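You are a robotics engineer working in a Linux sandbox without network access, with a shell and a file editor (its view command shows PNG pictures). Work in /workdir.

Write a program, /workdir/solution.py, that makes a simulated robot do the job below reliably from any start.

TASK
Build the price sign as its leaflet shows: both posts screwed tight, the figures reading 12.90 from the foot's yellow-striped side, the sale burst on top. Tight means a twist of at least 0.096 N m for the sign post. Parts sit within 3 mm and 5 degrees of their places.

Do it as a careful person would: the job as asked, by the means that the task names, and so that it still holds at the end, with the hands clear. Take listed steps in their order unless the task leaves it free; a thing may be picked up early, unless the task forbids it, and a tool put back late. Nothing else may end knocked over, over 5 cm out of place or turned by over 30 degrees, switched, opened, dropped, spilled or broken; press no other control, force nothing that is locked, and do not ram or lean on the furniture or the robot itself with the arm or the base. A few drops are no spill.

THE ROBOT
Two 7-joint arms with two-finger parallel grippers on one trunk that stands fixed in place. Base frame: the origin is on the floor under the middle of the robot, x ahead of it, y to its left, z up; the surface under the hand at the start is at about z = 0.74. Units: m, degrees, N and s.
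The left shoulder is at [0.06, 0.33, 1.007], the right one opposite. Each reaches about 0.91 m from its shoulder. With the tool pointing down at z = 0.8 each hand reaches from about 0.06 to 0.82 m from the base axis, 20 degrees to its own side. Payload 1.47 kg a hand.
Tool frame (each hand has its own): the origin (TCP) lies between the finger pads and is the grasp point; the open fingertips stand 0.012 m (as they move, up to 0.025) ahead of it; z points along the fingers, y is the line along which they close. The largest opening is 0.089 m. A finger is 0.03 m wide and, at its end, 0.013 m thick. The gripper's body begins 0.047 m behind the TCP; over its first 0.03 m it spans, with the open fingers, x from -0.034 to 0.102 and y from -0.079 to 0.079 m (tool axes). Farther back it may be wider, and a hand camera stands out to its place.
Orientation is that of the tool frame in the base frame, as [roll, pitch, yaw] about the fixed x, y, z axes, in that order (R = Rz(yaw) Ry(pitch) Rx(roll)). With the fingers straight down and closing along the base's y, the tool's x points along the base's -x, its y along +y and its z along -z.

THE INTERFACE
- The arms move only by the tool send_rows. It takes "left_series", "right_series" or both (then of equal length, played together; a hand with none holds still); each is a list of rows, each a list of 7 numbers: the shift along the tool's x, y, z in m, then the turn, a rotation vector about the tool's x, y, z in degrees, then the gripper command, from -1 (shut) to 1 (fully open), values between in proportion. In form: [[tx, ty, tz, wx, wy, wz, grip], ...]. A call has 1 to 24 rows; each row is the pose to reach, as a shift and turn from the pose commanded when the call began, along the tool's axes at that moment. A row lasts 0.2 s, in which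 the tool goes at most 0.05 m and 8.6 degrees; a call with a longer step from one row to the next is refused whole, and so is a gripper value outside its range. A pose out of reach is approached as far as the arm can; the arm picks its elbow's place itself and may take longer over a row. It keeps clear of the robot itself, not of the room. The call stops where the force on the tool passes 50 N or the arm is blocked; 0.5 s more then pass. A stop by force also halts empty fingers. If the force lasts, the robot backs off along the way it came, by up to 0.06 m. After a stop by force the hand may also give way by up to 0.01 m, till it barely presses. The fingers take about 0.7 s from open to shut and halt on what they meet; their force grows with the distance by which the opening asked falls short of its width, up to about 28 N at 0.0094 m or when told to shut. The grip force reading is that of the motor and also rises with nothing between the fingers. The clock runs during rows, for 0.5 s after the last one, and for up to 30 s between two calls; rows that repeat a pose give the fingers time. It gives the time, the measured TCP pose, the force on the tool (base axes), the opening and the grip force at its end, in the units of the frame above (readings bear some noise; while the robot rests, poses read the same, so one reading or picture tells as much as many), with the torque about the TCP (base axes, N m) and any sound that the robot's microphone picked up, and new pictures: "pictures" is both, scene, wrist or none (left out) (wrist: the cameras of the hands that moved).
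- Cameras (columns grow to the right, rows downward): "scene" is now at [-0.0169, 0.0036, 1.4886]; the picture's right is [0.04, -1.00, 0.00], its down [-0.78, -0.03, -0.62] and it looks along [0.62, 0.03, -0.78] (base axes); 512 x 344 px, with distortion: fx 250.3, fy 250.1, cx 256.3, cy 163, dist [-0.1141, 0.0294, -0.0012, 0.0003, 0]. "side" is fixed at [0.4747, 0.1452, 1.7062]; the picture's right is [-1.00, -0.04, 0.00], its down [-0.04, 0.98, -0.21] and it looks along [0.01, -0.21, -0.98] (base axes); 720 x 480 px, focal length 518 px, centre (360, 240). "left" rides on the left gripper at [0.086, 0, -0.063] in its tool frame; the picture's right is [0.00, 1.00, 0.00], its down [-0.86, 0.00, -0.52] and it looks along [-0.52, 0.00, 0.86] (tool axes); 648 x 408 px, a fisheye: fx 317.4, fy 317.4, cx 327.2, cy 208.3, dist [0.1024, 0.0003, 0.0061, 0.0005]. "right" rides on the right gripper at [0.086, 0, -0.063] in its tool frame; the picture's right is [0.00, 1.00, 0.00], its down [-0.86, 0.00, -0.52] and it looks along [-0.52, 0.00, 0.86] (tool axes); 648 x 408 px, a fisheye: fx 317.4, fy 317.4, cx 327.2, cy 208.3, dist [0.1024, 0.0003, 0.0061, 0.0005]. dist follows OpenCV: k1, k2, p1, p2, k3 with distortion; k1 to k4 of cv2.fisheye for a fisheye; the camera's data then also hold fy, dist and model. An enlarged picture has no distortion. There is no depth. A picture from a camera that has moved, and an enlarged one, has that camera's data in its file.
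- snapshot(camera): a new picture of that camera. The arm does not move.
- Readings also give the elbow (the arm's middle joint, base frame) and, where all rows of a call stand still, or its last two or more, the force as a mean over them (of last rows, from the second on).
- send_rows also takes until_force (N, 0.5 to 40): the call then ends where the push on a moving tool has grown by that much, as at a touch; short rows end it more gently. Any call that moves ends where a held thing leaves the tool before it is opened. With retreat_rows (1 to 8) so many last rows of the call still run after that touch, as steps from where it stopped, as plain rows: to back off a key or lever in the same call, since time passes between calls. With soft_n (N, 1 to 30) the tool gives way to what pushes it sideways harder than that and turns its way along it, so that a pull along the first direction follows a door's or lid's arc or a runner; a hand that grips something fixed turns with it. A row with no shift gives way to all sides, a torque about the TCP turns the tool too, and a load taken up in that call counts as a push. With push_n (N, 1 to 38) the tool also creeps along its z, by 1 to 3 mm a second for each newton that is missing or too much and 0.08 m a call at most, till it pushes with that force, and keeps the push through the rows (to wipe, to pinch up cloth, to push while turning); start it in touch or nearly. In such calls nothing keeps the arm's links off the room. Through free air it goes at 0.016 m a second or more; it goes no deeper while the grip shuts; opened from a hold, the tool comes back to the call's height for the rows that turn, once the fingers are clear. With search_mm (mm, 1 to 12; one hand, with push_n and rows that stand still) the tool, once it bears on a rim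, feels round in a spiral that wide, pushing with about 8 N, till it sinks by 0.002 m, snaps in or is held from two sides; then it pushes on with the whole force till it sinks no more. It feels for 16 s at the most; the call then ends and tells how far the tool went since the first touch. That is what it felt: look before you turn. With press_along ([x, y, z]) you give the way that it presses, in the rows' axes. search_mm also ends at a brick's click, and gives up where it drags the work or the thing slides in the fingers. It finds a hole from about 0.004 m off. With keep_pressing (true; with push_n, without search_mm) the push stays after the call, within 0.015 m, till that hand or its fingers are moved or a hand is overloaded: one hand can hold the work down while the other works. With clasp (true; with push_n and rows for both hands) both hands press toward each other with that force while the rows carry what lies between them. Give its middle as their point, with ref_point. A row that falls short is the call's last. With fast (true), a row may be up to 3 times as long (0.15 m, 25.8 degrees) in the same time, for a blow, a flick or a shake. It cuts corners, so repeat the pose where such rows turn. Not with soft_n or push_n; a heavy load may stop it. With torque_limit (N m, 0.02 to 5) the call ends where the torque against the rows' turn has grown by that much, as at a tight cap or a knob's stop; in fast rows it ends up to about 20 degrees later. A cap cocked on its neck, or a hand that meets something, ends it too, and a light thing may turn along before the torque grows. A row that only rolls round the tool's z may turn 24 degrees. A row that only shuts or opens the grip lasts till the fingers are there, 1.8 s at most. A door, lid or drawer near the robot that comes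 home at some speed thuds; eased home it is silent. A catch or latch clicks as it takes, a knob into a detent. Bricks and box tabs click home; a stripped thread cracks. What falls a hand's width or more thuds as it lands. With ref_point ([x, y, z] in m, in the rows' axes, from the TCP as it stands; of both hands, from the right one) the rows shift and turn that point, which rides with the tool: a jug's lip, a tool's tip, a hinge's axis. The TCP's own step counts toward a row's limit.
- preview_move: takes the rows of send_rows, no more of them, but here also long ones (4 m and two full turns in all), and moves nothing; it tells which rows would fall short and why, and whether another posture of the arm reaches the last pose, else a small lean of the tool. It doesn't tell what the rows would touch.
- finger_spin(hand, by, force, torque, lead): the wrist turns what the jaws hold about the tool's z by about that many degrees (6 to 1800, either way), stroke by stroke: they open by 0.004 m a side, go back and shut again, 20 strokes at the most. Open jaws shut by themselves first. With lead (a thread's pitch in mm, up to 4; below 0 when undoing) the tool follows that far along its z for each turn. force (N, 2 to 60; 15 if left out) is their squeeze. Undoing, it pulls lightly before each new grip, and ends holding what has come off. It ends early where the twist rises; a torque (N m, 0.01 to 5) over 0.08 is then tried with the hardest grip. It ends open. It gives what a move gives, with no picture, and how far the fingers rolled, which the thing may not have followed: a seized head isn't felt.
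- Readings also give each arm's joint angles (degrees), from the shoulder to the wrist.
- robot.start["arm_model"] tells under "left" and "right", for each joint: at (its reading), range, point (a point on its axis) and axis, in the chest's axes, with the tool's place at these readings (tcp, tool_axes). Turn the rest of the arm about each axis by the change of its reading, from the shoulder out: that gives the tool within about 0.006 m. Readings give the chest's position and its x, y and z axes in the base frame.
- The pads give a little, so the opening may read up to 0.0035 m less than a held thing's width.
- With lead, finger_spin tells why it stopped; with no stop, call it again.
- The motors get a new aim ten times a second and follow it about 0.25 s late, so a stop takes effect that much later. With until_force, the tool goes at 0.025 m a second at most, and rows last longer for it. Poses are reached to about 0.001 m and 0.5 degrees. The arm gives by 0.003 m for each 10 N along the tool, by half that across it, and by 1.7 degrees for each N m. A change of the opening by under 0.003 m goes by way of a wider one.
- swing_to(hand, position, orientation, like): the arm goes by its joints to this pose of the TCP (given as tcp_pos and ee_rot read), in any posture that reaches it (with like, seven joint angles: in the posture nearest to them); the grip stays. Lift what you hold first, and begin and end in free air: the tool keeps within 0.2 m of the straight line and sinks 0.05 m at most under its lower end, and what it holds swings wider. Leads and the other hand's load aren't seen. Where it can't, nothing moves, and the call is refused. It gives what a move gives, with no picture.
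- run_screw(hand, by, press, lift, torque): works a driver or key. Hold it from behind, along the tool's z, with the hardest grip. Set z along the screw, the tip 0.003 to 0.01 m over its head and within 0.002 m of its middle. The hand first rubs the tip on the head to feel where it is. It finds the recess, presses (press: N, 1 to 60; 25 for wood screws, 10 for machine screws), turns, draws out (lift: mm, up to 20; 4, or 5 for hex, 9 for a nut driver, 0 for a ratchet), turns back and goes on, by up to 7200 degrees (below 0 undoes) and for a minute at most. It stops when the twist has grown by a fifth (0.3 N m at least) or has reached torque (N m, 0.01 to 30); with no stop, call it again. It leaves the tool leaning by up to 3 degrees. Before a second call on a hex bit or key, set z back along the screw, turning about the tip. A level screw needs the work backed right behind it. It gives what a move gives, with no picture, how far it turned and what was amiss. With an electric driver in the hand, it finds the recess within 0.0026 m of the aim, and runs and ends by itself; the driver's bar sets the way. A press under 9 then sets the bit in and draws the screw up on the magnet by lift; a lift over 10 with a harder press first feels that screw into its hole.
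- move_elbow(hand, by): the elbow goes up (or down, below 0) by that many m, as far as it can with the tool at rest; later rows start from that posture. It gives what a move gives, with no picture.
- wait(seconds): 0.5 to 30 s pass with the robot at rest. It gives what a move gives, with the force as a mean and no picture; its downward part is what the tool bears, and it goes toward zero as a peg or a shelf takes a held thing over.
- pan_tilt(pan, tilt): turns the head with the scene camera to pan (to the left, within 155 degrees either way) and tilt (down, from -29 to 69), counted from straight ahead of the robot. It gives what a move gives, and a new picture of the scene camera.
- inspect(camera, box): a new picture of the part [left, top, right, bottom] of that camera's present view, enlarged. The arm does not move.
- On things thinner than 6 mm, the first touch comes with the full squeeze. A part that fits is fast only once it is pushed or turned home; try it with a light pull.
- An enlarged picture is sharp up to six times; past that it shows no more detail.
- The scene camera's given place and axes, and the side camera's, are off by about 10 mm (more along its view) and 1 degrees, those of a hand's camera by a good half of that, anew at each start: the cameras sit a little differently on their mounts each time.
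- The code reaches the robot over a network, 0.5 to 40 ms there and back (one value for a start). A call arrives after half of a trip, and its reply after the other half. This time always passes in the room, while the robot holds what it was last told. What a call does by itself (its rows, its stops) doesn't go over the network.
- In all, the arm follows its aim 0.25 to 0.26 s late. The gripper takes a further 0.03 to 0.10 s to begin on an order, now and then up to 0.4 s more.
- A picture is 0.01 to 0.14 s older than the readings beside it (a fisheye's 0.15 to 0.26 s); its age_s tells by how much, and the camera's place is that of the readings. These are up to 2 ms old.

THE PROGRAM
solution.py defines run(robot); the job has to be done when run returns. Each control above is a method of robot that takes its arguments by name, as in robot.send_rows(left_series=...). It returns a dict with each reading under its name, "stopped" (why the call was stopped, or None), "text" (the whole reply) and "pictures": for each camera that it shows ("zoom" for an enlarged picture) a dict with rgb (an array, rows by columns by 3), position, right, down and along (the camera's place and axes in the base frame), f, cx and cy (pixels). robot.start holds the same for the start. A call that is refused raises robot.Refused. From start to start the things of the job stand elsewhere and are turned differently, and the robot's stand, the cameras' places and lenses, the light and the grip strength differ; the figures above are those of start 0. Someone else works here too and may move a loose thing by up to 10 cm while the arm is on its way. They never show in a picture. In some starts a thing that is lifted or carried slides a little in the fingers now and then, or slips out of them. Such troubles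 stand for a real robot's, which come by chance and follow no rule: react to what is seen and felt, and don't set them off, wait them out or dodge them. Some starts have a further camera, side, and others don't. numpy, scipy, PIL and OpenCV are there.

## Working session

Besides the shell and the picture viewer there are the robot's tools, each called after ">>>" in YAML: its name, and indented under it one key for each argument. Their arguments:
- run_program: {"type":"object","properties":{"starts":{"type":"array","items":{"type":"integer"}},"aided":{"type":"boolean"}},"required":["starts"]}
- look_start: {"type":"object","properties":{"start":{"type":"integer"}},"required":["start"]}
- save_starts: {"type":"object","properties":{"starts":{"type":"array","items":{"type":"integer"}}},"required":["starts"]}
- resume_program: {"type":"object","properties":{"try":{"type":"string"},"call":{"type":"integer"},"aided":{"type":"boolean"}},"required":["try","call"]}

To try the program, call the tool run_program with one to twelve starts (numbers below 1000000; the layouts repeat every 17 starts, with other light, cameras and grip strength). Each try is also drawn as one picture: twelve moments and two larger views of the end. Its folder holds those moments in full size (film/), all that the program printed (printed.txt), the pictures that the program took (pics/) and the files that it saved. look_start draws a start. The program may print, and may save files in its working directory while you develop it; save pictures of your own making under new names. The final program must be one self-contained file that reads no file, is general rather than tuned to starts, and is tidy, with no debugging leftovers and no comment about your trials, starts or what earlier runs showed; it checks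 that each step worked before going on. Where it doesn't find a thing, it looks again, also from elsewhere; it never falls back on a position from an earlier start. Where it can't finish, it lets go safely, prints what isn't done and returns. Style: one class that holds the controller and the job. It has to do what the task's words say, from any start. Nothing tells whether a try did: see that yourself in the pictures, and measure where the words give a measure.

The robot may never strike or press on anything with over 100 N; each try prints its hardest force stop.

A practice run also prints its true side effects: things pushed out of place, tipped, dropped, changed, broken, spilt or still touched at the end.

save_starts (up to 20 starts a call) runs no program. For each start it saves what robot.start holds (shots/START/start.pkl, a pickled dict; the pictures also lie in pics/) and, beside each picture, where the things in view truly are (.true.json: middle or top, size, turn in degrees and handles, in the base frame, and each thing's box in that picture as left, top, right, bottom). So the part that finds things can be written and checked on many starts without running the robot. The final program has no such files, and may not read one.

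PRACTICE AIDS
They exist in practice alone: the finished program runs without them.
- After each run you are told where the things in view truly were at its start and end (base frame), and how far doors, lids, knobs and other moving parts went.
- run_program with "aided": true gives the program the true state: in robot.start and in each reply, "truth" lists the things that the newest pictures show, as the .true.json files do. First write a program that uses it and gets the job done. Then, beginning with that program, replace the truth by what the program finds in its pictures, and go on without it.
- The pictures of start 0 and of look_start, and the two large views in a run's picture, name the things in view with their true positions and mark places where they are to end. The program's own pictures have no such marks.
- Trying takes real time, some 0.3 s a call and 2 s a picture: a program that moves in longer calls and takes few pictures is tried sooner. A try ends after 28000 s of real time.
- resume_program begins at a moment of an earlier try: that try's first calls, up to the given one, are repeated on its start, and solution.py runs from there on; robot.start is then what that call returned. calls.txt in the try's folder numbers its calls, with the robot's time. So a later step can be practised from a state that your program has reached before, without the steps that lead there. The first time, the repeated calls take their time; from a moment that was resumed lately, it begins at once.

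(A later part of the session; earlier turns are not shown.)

View /workdir/my/a.png

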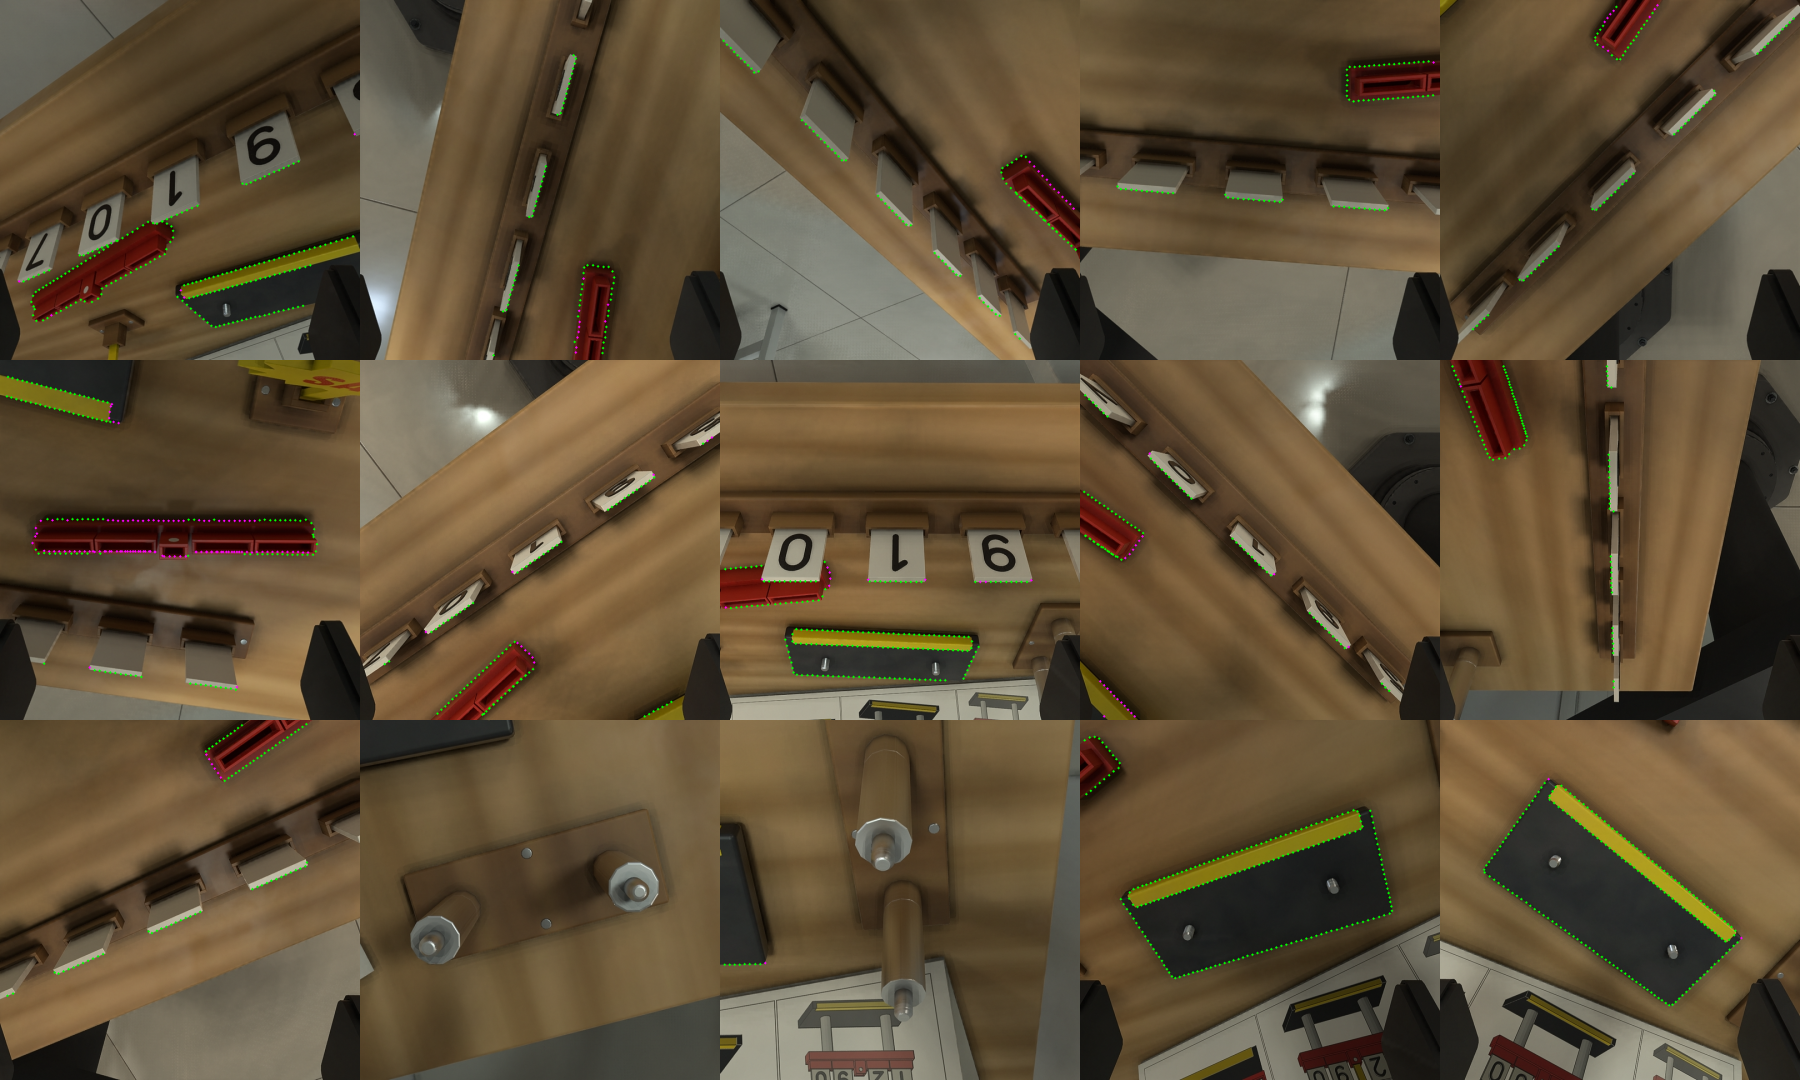

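```bash
cd /workdir; ls; wc -l *.py; cat core.py
```

```text
__pycache__
core.py
dev.py
devx.py
mont.py
my
pics
runs
shots
show.py
solution.py
start0
vis.py
  137 core.py
   61 dev.py
   37 devx.py
   11 mont.py
   18 show.py
   26 solution.py
   94 vis.py
  384 total
import numpy as np, cv2
from types import SimpleNamespace as Record
from scipy.spatial.transform import Rotation
from scipy.optimize import least_squares

UP = np.array([0.0, 0.0, 1.0])
FULL_OPENING = 0.089
OTHER = {"left": "right", "right": "left"}

def shift(x=0.0, y=0.0, z=0.0):
    out = np.eye(4); out[:3, 3] = x, y, z
    return out

def turn(x=0.0, y=0.0, z=0.0):
    out = np.eye(4); out[:3, :3] = Rotation.from_rotvec([x, y, z], degrees=True).as_matrix()
    return out

inverse = np.linalg.inv

def apply(pose, points):
    return np.asarray(points) @ pose[:3, :3].T + pose[:3, 3]

def turn_of(pose):
    return Rotation.from_matrix(pose[:3, :3]).as_rotvec(degrees=True)

def yaw_of(pose):
    return np.degrees(np.arctan2(pose[1, 0], pose[0, 0]))

def wrapped(angle):
    return (angle + 180.0) % 360.0 - 180.0

def hand_pose(point, azimuth, lean=0.0):
    """Fingers down at the point, camera towards the azimuth, body leaning to the camera's side."""
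    return shift(*point) @ turn(z=azimuth) @ turn(x=180) @ turn(y=-lean)

HAND_CAMERA = shift(0.086, 0, -0.063) @ turn(y=-31.1) @ turn(z=90)

def view_pose(point, azimuth, elevation, distance):
    pose = hand_pose(point, azimuth, 58.9 - elevation)
    camera = pose @ HAND_CAMERA
    return shift(*(point - camera[:3, 2] * distance - camera[:3, 3])) @ pose

def arm_chain(arm, angles):
    count = len(angles)
    rot, off = np.tile(np.eye(3), (count, 1, 1)), np.zeros((count, 3))
    points, axes = [], []
    for point, axis, change in zip(arm.points, arm.axes, np.radians(angles - arm.at).T):
        points.append(rot @ point + off); axes.append(rot @ axis)
        rot = rot @ Rotation.from_rotvec(change[:, None] * axis).as_matrix()
        off = points[-1] - rot @ point
    return np.stack(points, 1), np.stack(axes, 1), rot @ arm.tcp + off, rot @ arm.tool

def arm_solve(arm, poses):
    poses = np.asarray(poses).reshape(-1, 4, 4)
    goal, goal_z = poses[:, :3, 3], poses[:, :3, 2]
    way = goal - 0.25 * goal_z - arm.points[0]
    angles = np.tile([0.0, 25.0, -20.0, 95.0, 0.0, 70.0, 0.0], (len(poses), 1))
    angles[:, 0] = arm.axes[0][2] * np.degrees(np.arctan2(way[:, 1], way[:, 0])) + 20
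    free = [0, 1, 3, 4, 5]
    for _ in range(25):
        points, axes, tcp, tool = arm_chain(arm, angles)
        z = tool[:, :, 2]
        error = np.concatenate([goal - tcp, 0.2 * (goal_z - z)], 1)
        if np.abs(error).max() < 1e-4:
            break
        slope = np.concatenate([np.cross(axes, tcp[:, None] - points), 0.2 * np.cross(axes, z[:, None])], 2)[:, free]
        step = np.linalg.solve(slope @ slope.transpose(0, 2, 1) + 2e-4 * np.eye(5), slope @ error[..., None])[..., 0]
        angles[:, free] += np.degrees(step / np.maximum(1, np.abs(step).max(1, keepdims=True) / 0.35))
        angles[:, 3] = np.maximum(angles[:, 3], 30)
    twist = np.arctan2(np.einsum("ni,ni->n", np.cross(tool[:, :, 0], poses[:, :3, 0]), axes[:, 6]),
                       np.einsum("ni,ni->n", tool[:, :, 0], poses[:, :3, 0]))
    angles[:, 6] = np.degrees(twist)
    ok = (np.abs(error).max(1) < 1e-3) & (angles[:, 3] > 40) & np.all((angles > arm.range[:, 0] + 8) & (angles < arm.range[:, 1] - 8), 1)
    return angles, ok, points

def blend(start, goal, twist, step=0.045, swing=8.0):
    """Poses on the straight line, rolling about the tool's z by the twist."""
    tilt = turn_of(inverse(start) @ goal @ turn(z=-twist))
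    way = goal[:3, 3] - start[:3, 3]
    count = int(np.ceil(max(1, np.linalg.norm(way) / step, np.hypot(np.linalg.norm(tilt), twist) / swing)))
    return [shift(*way * t) @ start @ turn(*tilt * t) @ turn(z=twist * t) for t in np.arange(1, count + 1) / count]

def twist_between(start, goal):
    x, y, z, w = Rotation.from_matrix((inverse(start) @ goal)[:3, :3]).as_quat()
    return wrapped(np.degrees(2 * np.arctan2(z, w)))

class Core:
    def __init__(self, robot):
        self.robot = robot; self.now = robot.start
        self.grip = {"left": 1.0, "right": 1.0}
        chest = np.array(self.now["chest position"])
        self.arms = {h: Record(at=np.array(m["at"]), range=np.array(m["range"]), points=np.array(m["point"]) + chest,
                               axes=np.array(m["axis"]) / np.linalg.norm(m["axis"], axis=1, keepdims=True), tcp=np.array(m["tcp"]) + chest,
                               tool=Rotation.from_matrix(np.array(m["tool_axes"]).T).as_matrix()) for h, m in MODEL(robot).items()}
    def call(self, name, **args):
        reply = getattr(self.robot, name)(**args)
        if "left_tcp_pos" in reply: self.now = reply
        return reply
    def tool(self, hand):
        pose = shift(*self.now[hand + "_tcp_pos"])
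        pose[:3, :3] = Rotation.from_euler("xyz", self.now[hand + "_ee_rot"], degrees=True).as_matrix()
        return pose
    def joints(self, hand): return np.array(self.now[hand + "_joint angles"])
    def rows(self, hand, steps, **options):
        series = [[float(v) for v in (*s[:3, 3], *turn_of(s), self.grip[hand])] for s in steps]
        return self.call("send_rows", **{hand + "_series": series}, **options)
    def follow(self, hand, path, **options):
        for first in range(0, len(path), 20):
            back = inverse(self.tool(hand))
            reply = self.rows(hand, [back @ p for p in path[first:first + 20]], **options)
            if reply["stopped"]: break
        return reply
    def line(self, hand, goal, step=0.045, rest=0, **options):
        start = self.tool(hand)
        return self.follow(hand, blend(start, goal, twist_between(start, goal), step) + [goal] * rest, **options)
    def jaws(self, hand, width):
        self.grip[hand] = float(np.clip(2 * width / FULL_OPENING - 1, -1, 1))
        return self.rows(hand, [np.eye(4)])
    def go(self, hand, goal, height=None, rest=1):
        start = self.tool(hand); arm = self.arms[hand]
        angles, ok, _ = arm_solve(arm, goal)
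        twist = twist_between(start, goal)
        sense = np.sign(arm.axes[6] @ arm.tool[:, 2])
        twist += 360 * np.round((sense * (angles[0, 6] - self.joints(hand)[6]) - twist) / 360)
        a, b = start, goal
        path = []
        if height:
            a = shift(z=max(0, height - start[2, 3])) @ start; b = shift(z=max(0, height - goal[2, 3])) @ goal
            if a[2, 3] > start[2, 3]: path += blend(start, a, 0)
        path += blend(a, b, twist)
        if b[2, 3] > goal[2, 3]: path += blend(b, goal, 0)
        reply = self.follow(hand, path + [goal] * rest)
        print('go', hand, ok[0], angles[0].round(), self.joints(hand).round(), (1000 * (self.tool(hand)[:3, 3] - goal[:3, 3])).round(1), turn_of(inverse(goal) @ self.tool(hand)).round(1), reply['stopped'] or '')
        return reply
def MODEL(robot):
    import pickle
    return robot.start["arm_model"] if "arm_model" in robot.start else pickle.load(open('/workdir/shots/0/start.pkl','rb'))["arm_model"]
```

```bash
cd /workdir; cat vis.py; cat devx.py; cat show.py; cat mont.py; cat solution.py
```

```text
from core import *

def ramp(value, low, high):
    return np.clip((value - low) / (high - low), 0, 1)

def tints(rgb):
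    logs = np.log(cv2.GaussianBlur(rgb.astype(np.float32), (0, 0), 0.8) + 4)
    warm, sunny = logs[..., 0] - logs[..., 1], logs[..., 1] - logs[..., 2]
    red = ramp(warm, 0.45, 0.85) * ramp(warm - sunny, -0.1, 0.2)
    yellow = ramp(sunny - warm, 0.4, 0.9)
    grey = ramp(warm + sunny, 0.55, 0.2) * ramp(warm, -0.35, -0.2) * ramp(warm, 0.35, 0.2)
    wood = ramp(warm + sunny, 0.3, 0.5) * ramp(sunny, 0.1, 0.25) * (1 - red) * (1 - yellow)
    light = logs.mean(2) - np.average(logs.mean(2), weights=wood + 1e-3)
    pale, dark = grey * ramp(light, -0.2, 0.15), grey * ramp(light, 0.1, -0.3)
    return dict(red=red, yellow=yellow, grey=grey, wood=wood, pale=pale, dark=dark)

def block(x, y, z, at=(0, 0)):
    return np.array([[at[0] + i * x / 2, at[1] + j * y / 2, k] for i in (-1, 1) for j in (-1, 1) for k in z])

def project(view, points, camera=None):
    q = apply(inverse(view.camera if camera is None else camera), points)
    return view.f * q[..., :2] / np.maximum(q[..., 2:], 1e-3) + view.centre

def sample(image, pixels):
    pixels = pixels.astype(np.float32)
    return cv2.remap(image, pixels[..., 0], pixels[..., 1], cv2.INTER_LINEAR, borderMode=cv2.BORDER_CONSTANT)

def cover(view, solids):
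    mask = np.zeros(view.rgb.shape[:2], np.float32)
    for solid in solids:
        pixels = np.clip(project(view, solid), -2e4, 2e4)
        cv2.fillConvexPoly(mask, cv2.convexHull(np.int32(np.round(pixels * 8))), 1.0, shift=3)
    return mask

def outline(view, pose, layers, reach, hidden=()):
    """Points on the part's outline, with where the picture shows them."""
    found, expected = [], 0
    blocked = cover(view, hidden)
    for li, (tint, solids, floor) in enumerate(layers):
        inside = cover(view, [apply(pose, s) for s in solids])
        points, normals, ids = [], [], []
        for si, solid in enumerate(solids):
            pixels = project(view, apply(pose, solid))
            ring = cv2.convexHull(pixels.astype(np.float32), returnPoints=False)[:, 0]
            for a, b in zip(ring, np.roll(ring, -1)):
                way = pixels[b] - pixels[a]; length = np.linalg.norm(way)
                if length < 5 or length > 4000 or min(solid[a, 2], solid[b, 2]) < floor: continue
                count = max(1, int(length / 9)); t = (np.arange(count)[:, None] + 0.5) / count
                points.append(solid[a] * (1 - t) + solid[b] * t); normals.append(np.tile([way[1], -way[0]] / length, (count, 1)))
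                ids.append(np.c_[np.tile([li,si,a,b],(count,1)),t])
        if not points: continue
        points, normals, ids = np.vstack(points), np.vstack(normals), np.vstack(ids)
        pixels = project(view, apply(pose, points))
        size = np.array(view.rgb.shape[1::-1])
        keep = np.all((pixels > 6) & (pixels < size - 7), 1)
        keep &= sample(inside, (pixels + 3 * normals)[None])[0] < 0.1
        keep &= sample(blocked, (pixels - 2 * normals)[None])[0] < 0.1
        points, normals, pixels, ids = points[keep], normals[keep], pixels[keep], ids[keep]
        if not len(points): continue
        expected += len(points)
        steps = np.arange(-reach - 6, reach + 6.1, 0.5)
        line = pixels[:, None] + steps[:, None] * normals[:, None]
        side = normals[:, None, ::-1] * [1, -1]
        share, colour = (sum(sample(image, np.clip(line + k * side, 0, size - 1)) for k in (-2, 0, 2)) / 3 for image in (view.tints[tint], view.rgb))
        contrast = share[:, 7:-17] - share[:, 17:-7]
        best = np.argmax(contrast * np.exp(-0.5 * (steps[12:-12] / reach) ** 2), 1)
        rows = np.arange(len(points))[:, None]
        slope = np.linalg.norm(np.gradient(colour, axis=1), axis=2)
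        near = best[:, None] + 12 + np.arange(-5, 6)
        peak = near[rows[:, 0], np.argmax(slope[rows, near], 1)]
        near = peak[:, None] + np.arange(-4, 5)
        weight = np.maximum(slope[rows, near] - 0.4 * slope[rows, peak[:, None]], 1e-6)
        offset = (weight * steps[near]).sum(1) / weight.sum(1)
        good = contrast[rows[:, 0], best] > 0.3
        found.append(np.c_[points, pixels + offset[:, None] * normals, normals, ids][good])
    return (np.vstack(found) if found else np.zeros((0, 12))), expected

def nudge(change):
    return shift(*change[:3] / 1000) @ turn(*change[3:6])

def robust_solve(residual, spread, scale, start=None):
    """Gauss-Newton with Cauchy weights and a prior of the given spread on each unknown."""
    x = np.zeros(len(spread)) if start is None else start.copy()
    for _ in range(6):
        error = residual(x)
        slope = np.stack([(residual(x + 0.01 * e) - error) / 0.01 for e in np.eye(len(x))], 1)
        weighted = slope.T / (scale ** 2 + error ** 2)
        normal = weighted @ slope + np.diag(1 / np.square(spread))
        x -= np.linalg.solve(normal, weighted @ error + x / np.square(spread))
    return x, np.sqrt(np.diag(inverse(normal)))

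def as_view(picture, camera):
    return Record(rgb=picture["rgb"].astype(np.float32), f=picture["f"], centre=np.array([picture["cx"], picture["cy"]]),
                  camera=camera, tints=tints(picture["rgb"]))
from core import *
import pickle
def fish(cam,P):
    q=apply(inverse(cam),np.atleast_2d(P)); r=np.hypot(q[:,0],q[:,1]); t=np.arctan2(r,q[:,2])
    td=t*(1+.1024*t**2+.0003*t**4+.0061*t**6)
    return np.array([327.2,208.3])+317.4*q[:,:2]*(td/np.maximum(r,1e-9))[:,None]
class Dev(Core):
    def __init__(s,robot):
        super().__init__(robot); s.out=[]; s.T={}
        s.note(robot.start)
    def note(s,r):
        for t in r.get('truth',[]):
            if t['name']=='sign post': continue
            s.T[t['name']]=t
    def rec(s,tag,cam,r):
        s.note(r); p=r['pictures']['zoom'] if 'zoom' in r['pictures'] else r['pictures'][cam]
        s.out.append(dict(tag=tag,cam=cam,pic=p,now={k:v for k,v in s.now.items() if k not in('pictures','truth')},truth=r.get('truth')))
        return r
    def save(s): pickle.dump(s.out,open('rec.pkl','wb'))
    def zoom(s,tag,h,P,half):
        u=fish(s.tool(h)@HAND_CAMERA,P)[0]
        return s.rec(tag,h,s.call('inspect',camera=h,box=[int(max(0,u[0]-half)),int(max(0,u[1]-half)),int(min(648,u[0]+half)),int(min(408,u[1]+half))]))
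    def park(s,h,swing=False):
        g=hand_pose([.25,.36 if h=='left' else -.36,1.08],-120 if h=='left' else 120)
        if swing:
            q=arm_solve(s.arms[h],g)[0][0]
            t=s.now['t']; r=s.call('swing_to',hand=h,position=g[:3,3].tolist(),orientation=Rotation.from_matrix(g[:3,:3]).as_euler('xyz',degrees=True).tolist(),like=q.tolist())
            print('swing',h,q.round(),s.joints(h),s.now['t']-t,r['stopped'])
        else: s.go(h,g,1.0)
    def brief(b,h,r,tag=''):
        s=b.now
        extra=[l[:110] for l in r['text'].split('\n') if not l.startswith(('t:','left','right','chest','head'))]
        print(tag,'t',s['t'],s[h+'_tcp_pos'],s[h+'_ee_rot'],'F',s.get(h+'_mean force',s[h+'_wrist_force']),'M',s[h+'_moment'],'w',s[h+'_gripper_width'],s[h+'_grasp_force'],extra)
def tr(r,*names):
    for t in r.get('truth',[]):
        if any(n in t['name'] for n in names) and 'leaflet' not in t['name']: print('    ',t['name'],t['centre'],t.get('yaw'),t.get('tilt'),t.get('foot_top_z'))
def az(a): a=np.radians(a); return np.array([np.cos(a),np.sin(a),0.])
import sys,pickle,cv2,numpy as np
def montage(ims,cols,w,out):
    L=[]
    for name,im in ims:
        im=np.ascontiguousarray(im[:,:,::-1]); k=w/im.shape[1]; im=cv2.resize(im,(w,int(im.shape[0]*k)),interpolation=cv2.INTER_AREA if k<1 else cv2.INTER_CUBIC)
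        cv2.putText(im,str(name),(5,16),0,0.5,(0,255,255),1); L.append(im)
    rows=[]
    for i in range(0,len(L),cols):
        r=L[i:i+cols]; h=max(a.shape[0] for a in r)
        r=[np.pad(a,((0,h-a.shape[0]),(0,0),(0,0))) for a in r]; r+=[r[0]*0]*(cols-len(r)); rows.append(np.hstack(r))
    cv2.imwrite(out,np.vstack(rows))
if __name__=='__main__':
    out,cols,w,tags=sys.argv[1],int(sys.argv[2]),int(sys.argv[3]),sys.argv[4].split(',')
    ims=[]
    for d in sys.argv[5:]:
        for i,r in enumerate(pickle.load(open(f'/workdir/runs/{d}/rec.pkl','rb'))):
            if r['tag'] in tags or tags==['all'] or str(i) in tags: ims.append((f"{d[-7:]} {i} {r['tag']}",r['pic']['rgb']))
    montage(ims,cols,w,'/workdir/my/'+out)
import sys,cv2,numpy as np,os
out,cols,w=sys.argv[1],int(sys.argv[2]),int(sys.argv[3]); ims=[]
for f in sys.argv[4:]:
    im=cv2.imread(f); k=w/im.shape[1]; im=cv2.resize(im,None,fx=k,fy=k,interpolation=cv2.INTER_AREA if k<1 else cv2.INTER_CUBIC)[:,:w]
    if im.shape[1]<w: im=np.pad(im,((0,0),(0,w-im.shape[1]),(0,0)))
    cv2.putText(im,os.path.basename(f)[:-4],(5,16),0,0.5,(0,255,255),1); ims.append(im)
rows=[]
for i in range(0,len(ims),cols):
    r=ims[i:i+cols]; h=max(a.shape[0] for a in r)
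    r=[np.pad(a,((0,h-a.shape[0]),(0,0),(0,0))) for a in r]; r+=[r[0]*0]*(cols-len(r)); rows.append(np.hstack(r))
cv2.imwrite(out,np.vstack(rows))
import sys; sys.path.insert(0,'/workdir')
from devx import *
def run(robot):
    b=Dev(robot)
    b.park('left',True); b.park('right',True)
    r=b.rec('scene','scene',b.call('pan_tilt',pan=0,tilt=48))
    f=r['pictures']['scene']['f']
    b.rec('scenezoom','scene',b.call('inspect',camera='scene',box=[int(256-.52*f),int(163-.38*f),int(256+.52*f),int(163+.32*f)]))
    T=b.T; C=lambda n:np.array(T[n]['centre'])
    def look(tag,h,P,opts,half):
        for a,e,d in opts:
            g=view_pose(P,a,e,d)
            if arm_solve(b.arms[h],g)[1][0]:
                b.go(h,g,.96); b.zoom(tag,h,P,half); return
        print('no view',tag)
    P=C('figure one tile')
    for a,e in((190,45),(150,80),(100,50),(50,70),(0,80)): look('rack','right',P,[(a,e,.27),(a-20,e,.27),(a,e-15,.27)],130)
    look('rail','right',C('figure rail'),[(T['figure rail']['yaw']+k,e,.26) for e in(70,55) for k in(-90,90,-60,60)],140)
    b.park('right')
    for a,e in((190,80),(225,42),(270,80),(315,50),(20,70)): look('rack','left',P,[(a,e,.27),(a+20,e,.27),(a,e-15,.27)],130)
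    P=C('figure five tile')+az(135)*.027+az(45)*.185+[0,0,.03]
    for a,e in((300,80),(220,50)): look('posts','left',P,[(a,e,.22),(a,e-15,.22)],100)
    for a,e in((200,60),(260,70)): look('foot','left',C('sign foot'),[(a,e,.27),(a,e-15,.27),(180,45,.27)],150)
    look('burst','left',C('sale burst'),[(a,e,d) for d in(.3,.35,.4) for a in(200,180,165) for e in(45,35)],90)
    look('burstback','left',C('sale burst'),[(a,e,d) for d in(.3,.35,.4) for a in(90,100,110,120) for e in(60,50,40)],90)
    b.save()
```

```bash
cd /workdir; cat /tmp/dims.py; ls shots shots/0 shots/0/pics runs; cat shots/0/pics/*scene.true.json | head -c 3000
```

```text
import sys; sys.path.insert(0,'/workdir')
from vis import *
import pickle,glob
from show import montage
np.set_printoptions(precision=2,suppress=True,linewidth=220)
def tool(now,h):
    p=shift(*now[h+'_tcp_pos']); p[:3,:3]=Rotation.from_euler('xyz',now[h+'_ee_rot'],degrees=True).as_matrix(); return p
names='fL fW fH sL sIn sOut sTop sBot rL rW rH kL kW kH k1 k2 cL cW cH tW tT tH tPitch'.split()
D0=np.array([200,90,16,190,33,45.4,16.5,5, 204,22,18,43,11.5,32,34,79,19,12,39, 36,4.5,64,67.])
def shapes(D):
    d=dict(zip(names,D/1000)); g=Record(**d)
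    foot=[('grey',[block(g.fL,g.fW,(0,g.fH))],.005),('yellow',[block(g.sL,g.sOut-g.sIn,(g.sBot,g.sTop),(0,-(g.sOut+g.sIn)/2))],-1)]
    rail=[('red',[block(g.rL,g.rW,(0,g.rH)),block(g.cL,g.cW,(g.rH,g.cH))]+[block(g.kL,g.kW,(g.rH,g.kH),(x,0)) for x in(-g.k2,-g.k1,g.k1,g.k2)],-1)]
    rack=[('grey',[block(g.tW,g.tT,(.035,g.tH),(g.tPitch*(i-2),0)) for i in range(6)],.04)]
    return [foot,rail,rack]
FING=[block(.034,.03,(-.06,.014),(0,s*.058)) for s in(-1,1)]
ims=[]
mode=sys.argv[1]
for run in sorted(glob.glob('/workdir/runs/009_*')):
    R=pickle.load(open(run+'/rec.pkl','rb')); T={t['name']:t for r in R for t in r['truth']}
    P0=[shift(*T[n]['centre'][:2],.74)@turn(z=T[n]['yaw']) for n in('sign foot','figure rail','figure one tile')]
    V=[]
    for r in R:
        if r['cam']=='scene': continue
        v=as_view(r['pic'],None); v.tool=tool(r['now'],r['cam']); v.h=int(r['cam']=='left'); V.append(v)
        if mode!='tcp':
            p=r['pic']; A=Rotation.from_matrix(np.array([p['right'],p['down'],p['along']]).T).as_matrix()
            C=shift(*p['position']); C[:3,:3]=A; t=C@inverse(HAND_CAMERA)
            if mode=='pic': v.tool=t
            else: v.tool[:3,:3]=t[:3,:3]
    # mounts 12, bias 3, poses 18, dims
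    sp=np.r_[[8,8,8,1,1,1]*2,[2,2,2],[3,3,2,.01,.01,1.5]*3,[1.]*len(D0)]; sp[15+17]=.3; sp[33+1]=.01;sp[33+21]=.01
    x=np.zeros(len(sp))
    def cam(v,x): return shift(*x[12:15]/1000*v.h)@v.tool@HAND_CAMERA@nudge(x[6*v.h:6*v.h+6])
    for reach,scale in((30,6),(14,3),(6,1),(3,.6),(3,.5)):
        S=shapes(D0+x[33:]); O=[]
        for v in V:
            v.camera=cam(v,x)
            for k in range(3):
                o,e=outline(v,P0[k]@nudge(x[15+6*k:21+6*k]),S[k],reach,[apply(v.tool,f) for f in FING])
                if len(o)>5: O.append((v,k,o))
        def res(x,split=False):
            S=shapes(D0+x[33:]); out=[]; PP=[P0[k]@nudge(x[15+6*k:21+6*k]) for k in range(3)]
            AL=[np.array([np.array((l[1]*6)[:6]) for l in s]) for s in S]
            for v,k,o in O:
                i=o[:,7:11].astype(int).T; t=o[:,11:]; P=AL[k][i[0],i[1],i[2]]*(1-t)+AL[k][i[0],i[1],i[3]]*t
                out.append(((project(v,apply(PP[k],P),cam(v,x))-o[:,3:5])*o[:,5:7]).sum(1))
            return out if split else np.concatenate(out)
        s2=sp.copy()
        if reach>10: s2[33:]=.05
        x,sd=robust_solve(res,s2,scale,x)
    r=res(x,True)
    print(run[-7:],'R',x[:6],'L',x[6:12],'bias',x[12:15],'med',[np.median(abs(np.concatenate([a for a,o in zip(r,O) if o[1]==k]))).round(2) for k in range(3)])
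    print('   poses',x[15:33].reshape(3,6)[:,[0,1,2,5]].ravel())
    print('   ',' '.join(f'{n}={d:.1f}' for n,d in zip(names,D0+x[33:])))
    if '30' in run[-2:]:
        for v in V:
            im=v.rgb.astype(np.uint8).copy()
            for (vv,k,o),rr in zip(O,r):
                if vv is v:
                    for p,e in zip(o,rr): cv2.circle(im,tuple(np.int32(p[3:5].round())),2,(0,255,0) if abs(e)<1 else (255,0,255),-1)
            ims.append(('',im))
montage(ims[:15],5,360,'/workdir/my/a.png')
runs:
002_start0
003_start0
004_start0
005_start0
006_start0
007_start0
008_start1
008_start13
009_start17
009_start18
009_start22
009_start23
009_start30
009_start33

shots:
0
1
10
11
12
13
14
15
16
2
3
4
5
6
7
8
9

shots/0:
pics
start.pkl

shots/0/pics:
000_left.json
000_left.png
000_left.true.json
000_right.json
000_right.png
000_right.true.json
000_scene.json
000_scene.png
000_scene.true.json
000_side.json
000_side.png
000_side.true.json
{"time_s": 0.0, "things": [{"name": "sign foot", "centre": [0.521, 0.07, 0.754], "size": [0.2, 0.09, 0.029], "yaw": 167.0, "tilt": 0, "foot_top_z": [0.74, 0.769], "box": [221, 149, 261, 198]}, {"name": "figure rail", "centre": [0.541, -0.136, 0.759], "size": [0.204, 0.022, 0.039], "yaw": -46.0, "tilt": 0, "foot_top_z": [0.74, 0.779], "box": [276, 152, 319, 188]}, {"name": "figure one tile", "centre": [0.412, -0.078, 0.776], "size": [0.036, 0.005, 0.056], "yaw": -45.0, "tilt": 0, "foot_top_z": [0.748, 0.804], "box": [280, 187, 290, 201]}, {"name": "figure two tile", "centre": [0.554, -0.22, 0.776], "size": [0.036, 0.005, 0.056], "yaw": -45.0, "tilt": 0, "foot_top_z": [0.748, 0.804], "box": [318, 154, 328, 168]}, {"name": "figure nine tile", "centre": [0.365, -0.03, 0.776], "size": [0.036, 0.005, 0.056], "yaw": -45.0, "tilt": 0, "foot_top_z":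 [0.748, 0.804], "box": [266, 200, 275, 213]}, {"name": "figure zero tile", "centre": [0.46, -0.125, 0.776], "size": [0.036, 0.005, 0.056], "yaw": -45.0, "tilt": 0, "foot_top_z": [0.748, 0.804], "box": [294, 175, 303, 189]}, {"name": "sale burst", "centre": [0.714, -0.099, 0.812], "size": [0.112, 0.004, 0.129], "yaw": -45.0, "tilt": 2, "foot_top_z": [0.748, 0.877], "box": [278, 109, 295, 133]}, {"name": "sign post", "centre": [0.401, 0.139, 0.789], "size": [0.02, 0.02, 0.083], "yaw": -45.0, "tilt": 0, "foot_top_z": [0.748, 0.831], "box": [213, 186, 222, 203]}, {"name": "sign post", "centre": [0.457, 0.196, 0.789], "size": [0.02, 0.02, 0.083], "yaw": -45.0, "tilt": 0, "foot_top_z": [0.748, 0.831], "box": [199, 171, 208, 188]}, {"name": "figure seven tile", "centre": [0.507, -0.172, 0.776], "size": [0.036, 0.005, 0.056], "yaw": -45.0, "tilt": 0, "foot_top_z": [0.748, 0.804], "box": [307, 165, 316, 178]}, {"name": "figure five tile", "centre": [0.318, 0.017, 0.776], "size": [0.036, 0.005, 0.056], "yaw": -45.0, "tilt": 0, "foot_top_z": [0.748, 0.804], "box": [250, 213, 260, 228]}, {"name": "price sign leaflet", "centre": [0.727, 0.207, 0.873], "size": [0.42, 0.193, 0.265], "yaw": -47.0, "tilt": 0, "foot_top_z": [0.74, 1.005], "box": [149, 51, 266, 173]}]}
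```

View /workdir/start0/pics/000_side.png

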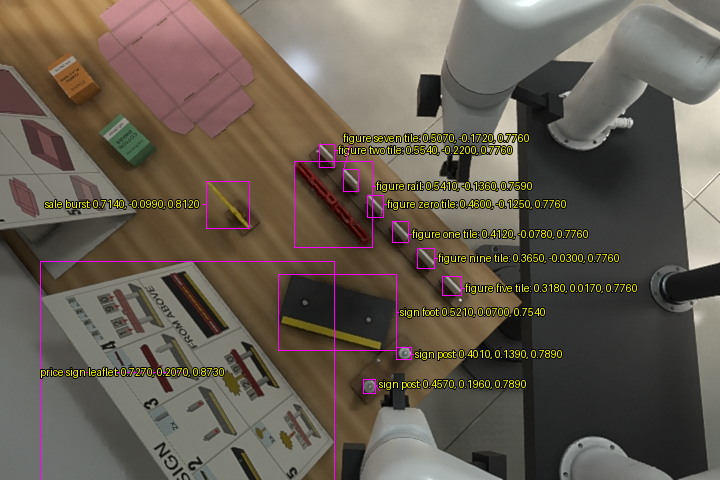

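```bash
cd /workdir; python3 show.py a.png 3 600 scenezoom 009_start17 009_start18 009_start22 009_start23 009_start30 009_start33; python3 - <<'E'
import json,numpy as np
u=np.array([.7071,-.7071]);v=np.array([.7071,.7071])
for s in range(17):
    T={}
    import glob
    for f in glob.glob(f'/workdir/shots/{s}/pics/*.true.json'):
        for t in json.load(open(f))['things']: T[t['name']]=t
    o=np.array(T['figure five tile']['centre'][:2]) if 'figure five tile' in T else None
    def d(n):
        if n not in T: return n+' ?'
        c=np.array(T[n]['centre'][:2]); return f"{n[-6:]} ({c[0]:.3f},{c[1]:.3f}) uv({(c-o)@u:.3f},{(c-o)@v:.3f}) y{T[n]['yaw']:.0f}"
    print(s,o,d('sign foot'),'|',d('figure rail'),'|',d('price sign leaflet'))
print(T.keys())
E
```

```text
0 [0.318 0.017] n foot (0.521,0.070) uv(0.106,0.181) y167 | e rail (0.541,-0.136) uv(0.266,0.049) y-46 | eaflet (0.727,0.207) uv(0.155,0.424) y-47
1 [0.459 0.088] n foot (0.718,0.163) uv(0.130,0.236) y-55 | e rail (0.605,0.070) uv(0.116,0.091) y151 | price sign leaflet ?
2 [0.318 0.088] n foot (0.615,0.150) uv(0.166,0.254) y-38 | e rail (0.471,0.038) uv(0.144,0.073) y-49 | eaflet (0.765,0.260) uv(0.194,0.438) y-43
3 [0.353 0.052] n foot (0.606,0.095) uv(0.148,0.209) y-64 | e rail (0.635,-0.127) uv(0.326,0.073) y125 | price sign leaflet ?
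4 [0.459 0.088] n foot (0.709,0.167) uv(0.121,0.233) y-37 | e rail (0.699,-0.025) uv(0.250,0.090) y-67 | price sign leaflet ?
5 [0.388 0.017] n foot (0.633,0.057) uv(0.145,0.202) y105 | e rail (0.537,-0.015) uv(0.128,0.083) y136 | price sign leaflet ?
6 [0.424 0.123] n foot (0.641,0.114) uv(0.160,0.147) y104 | e rail (0.393,0.205) uv(-0.080,0.036) y51 | price sign leaflet ?
7 [0.388 0.017] n foot (0.676,0.051) uv(0.180,0.228) y-60 | e rail (0.551,-0.017) uv(0.139,0.091) y-57 | price sign leaflet ?
8 [0.424 0.052] n foot (0.654,0.106) uv(0.124,0.201) y-41 | e rail (0.767,-0.195) uv(0.417,0.068) y-134 | price sign leaflet ?
9 [0.388 0.017] n foot (0.520,0.064) uv(0.060,0.127) y54 | e rail (0.708,-0.154) uv(0.347,0.105) y-41 | eaflet (0.753,0.186) uv(0.139,0.378) y-52
10 [ 0.353 -0.018] n foot (0.646,0.058) uv(0.153,0.261) y-39 | e rail (0.615,-0.120) uv(0.257,0.113) y-65 | price sign leaflet ?
11 [0.424 0.052] n foot (0.689,0.127) uv(0.134,0.240) y142 | e rail (0.645,0.013) uv(0.184,0.129) y125 | eaflet (0.818,0.273) uv(0.122,0.435) y-42
12 [0.424 0.052] n foot (0.628,0.076) uv(0.127,0.161) y165 | e rail (0.760,-0.141) uv(0.374,0.101) y-73 | price sign leaflet ?
13 [0.318 0.017] n foot (0.575,0.060) uv(0.151,0.212) y-50 | e rail (0.586,-0.132) uv(0.295,0.084) y144 | eaflet (0.709,0.204) uv(0.144,0.409) y-36
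14 [0.424 0.052] n foot (0.662,0.082) uv(0.147,0.190) y-18 | e rail (0.644,-0.070) uv(0.242,0.069) y138 | price sign leaflet ?
15 [0.388 0.088] n foot (0.616,0.147) uv(0.119,0.203) y77 | e rail (0.697,-0.101) uv(0.352,0.085) y123 | price sign leaflet ?
16 [ 0.424 -0.018] n foot (0.712,0.024) uv(0.174,0.233) y-35 | e rail (0.632,-0.061) uv(0.177,0.117) y-53 | price sign leaflet ?
dict_keys(['sign foot', 'figure rail', 'figure one tile', 'figure two tile', 'figure nine tile', 'figure zero tile', 'sale burst', 'sign post', 'figure five tile', 'figure seven tile'])
```

View /workdir/my/a.png

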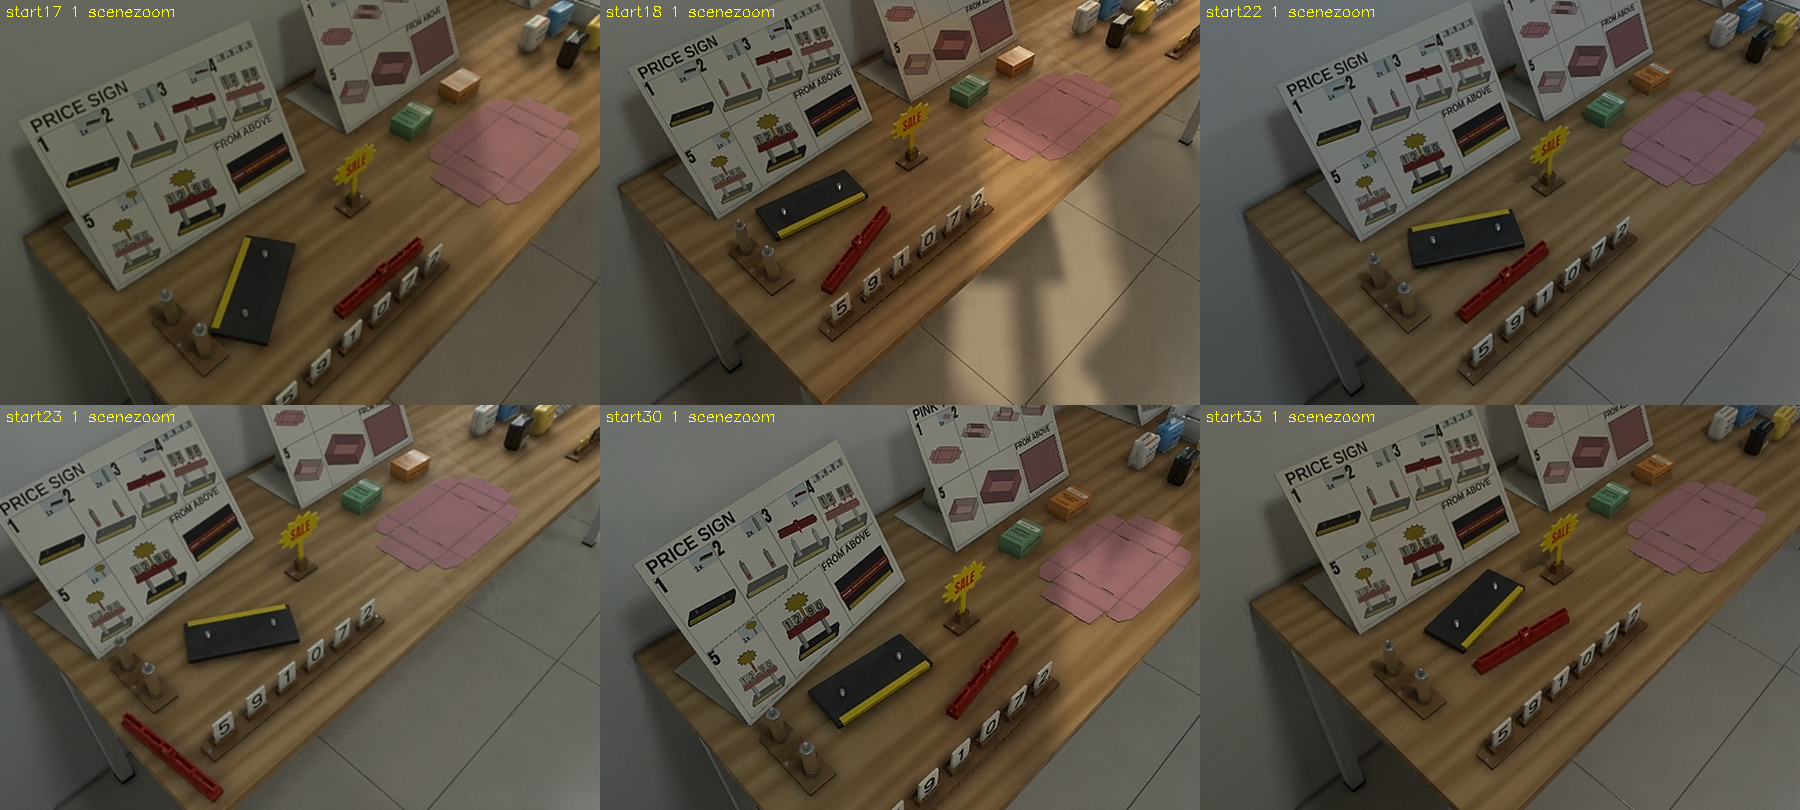

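```bash
cd /workdir; python3 show.py b.png 5 380 rack,rail,posts,foot,burst,burstback 009_start30
```

```text
(no output)
```

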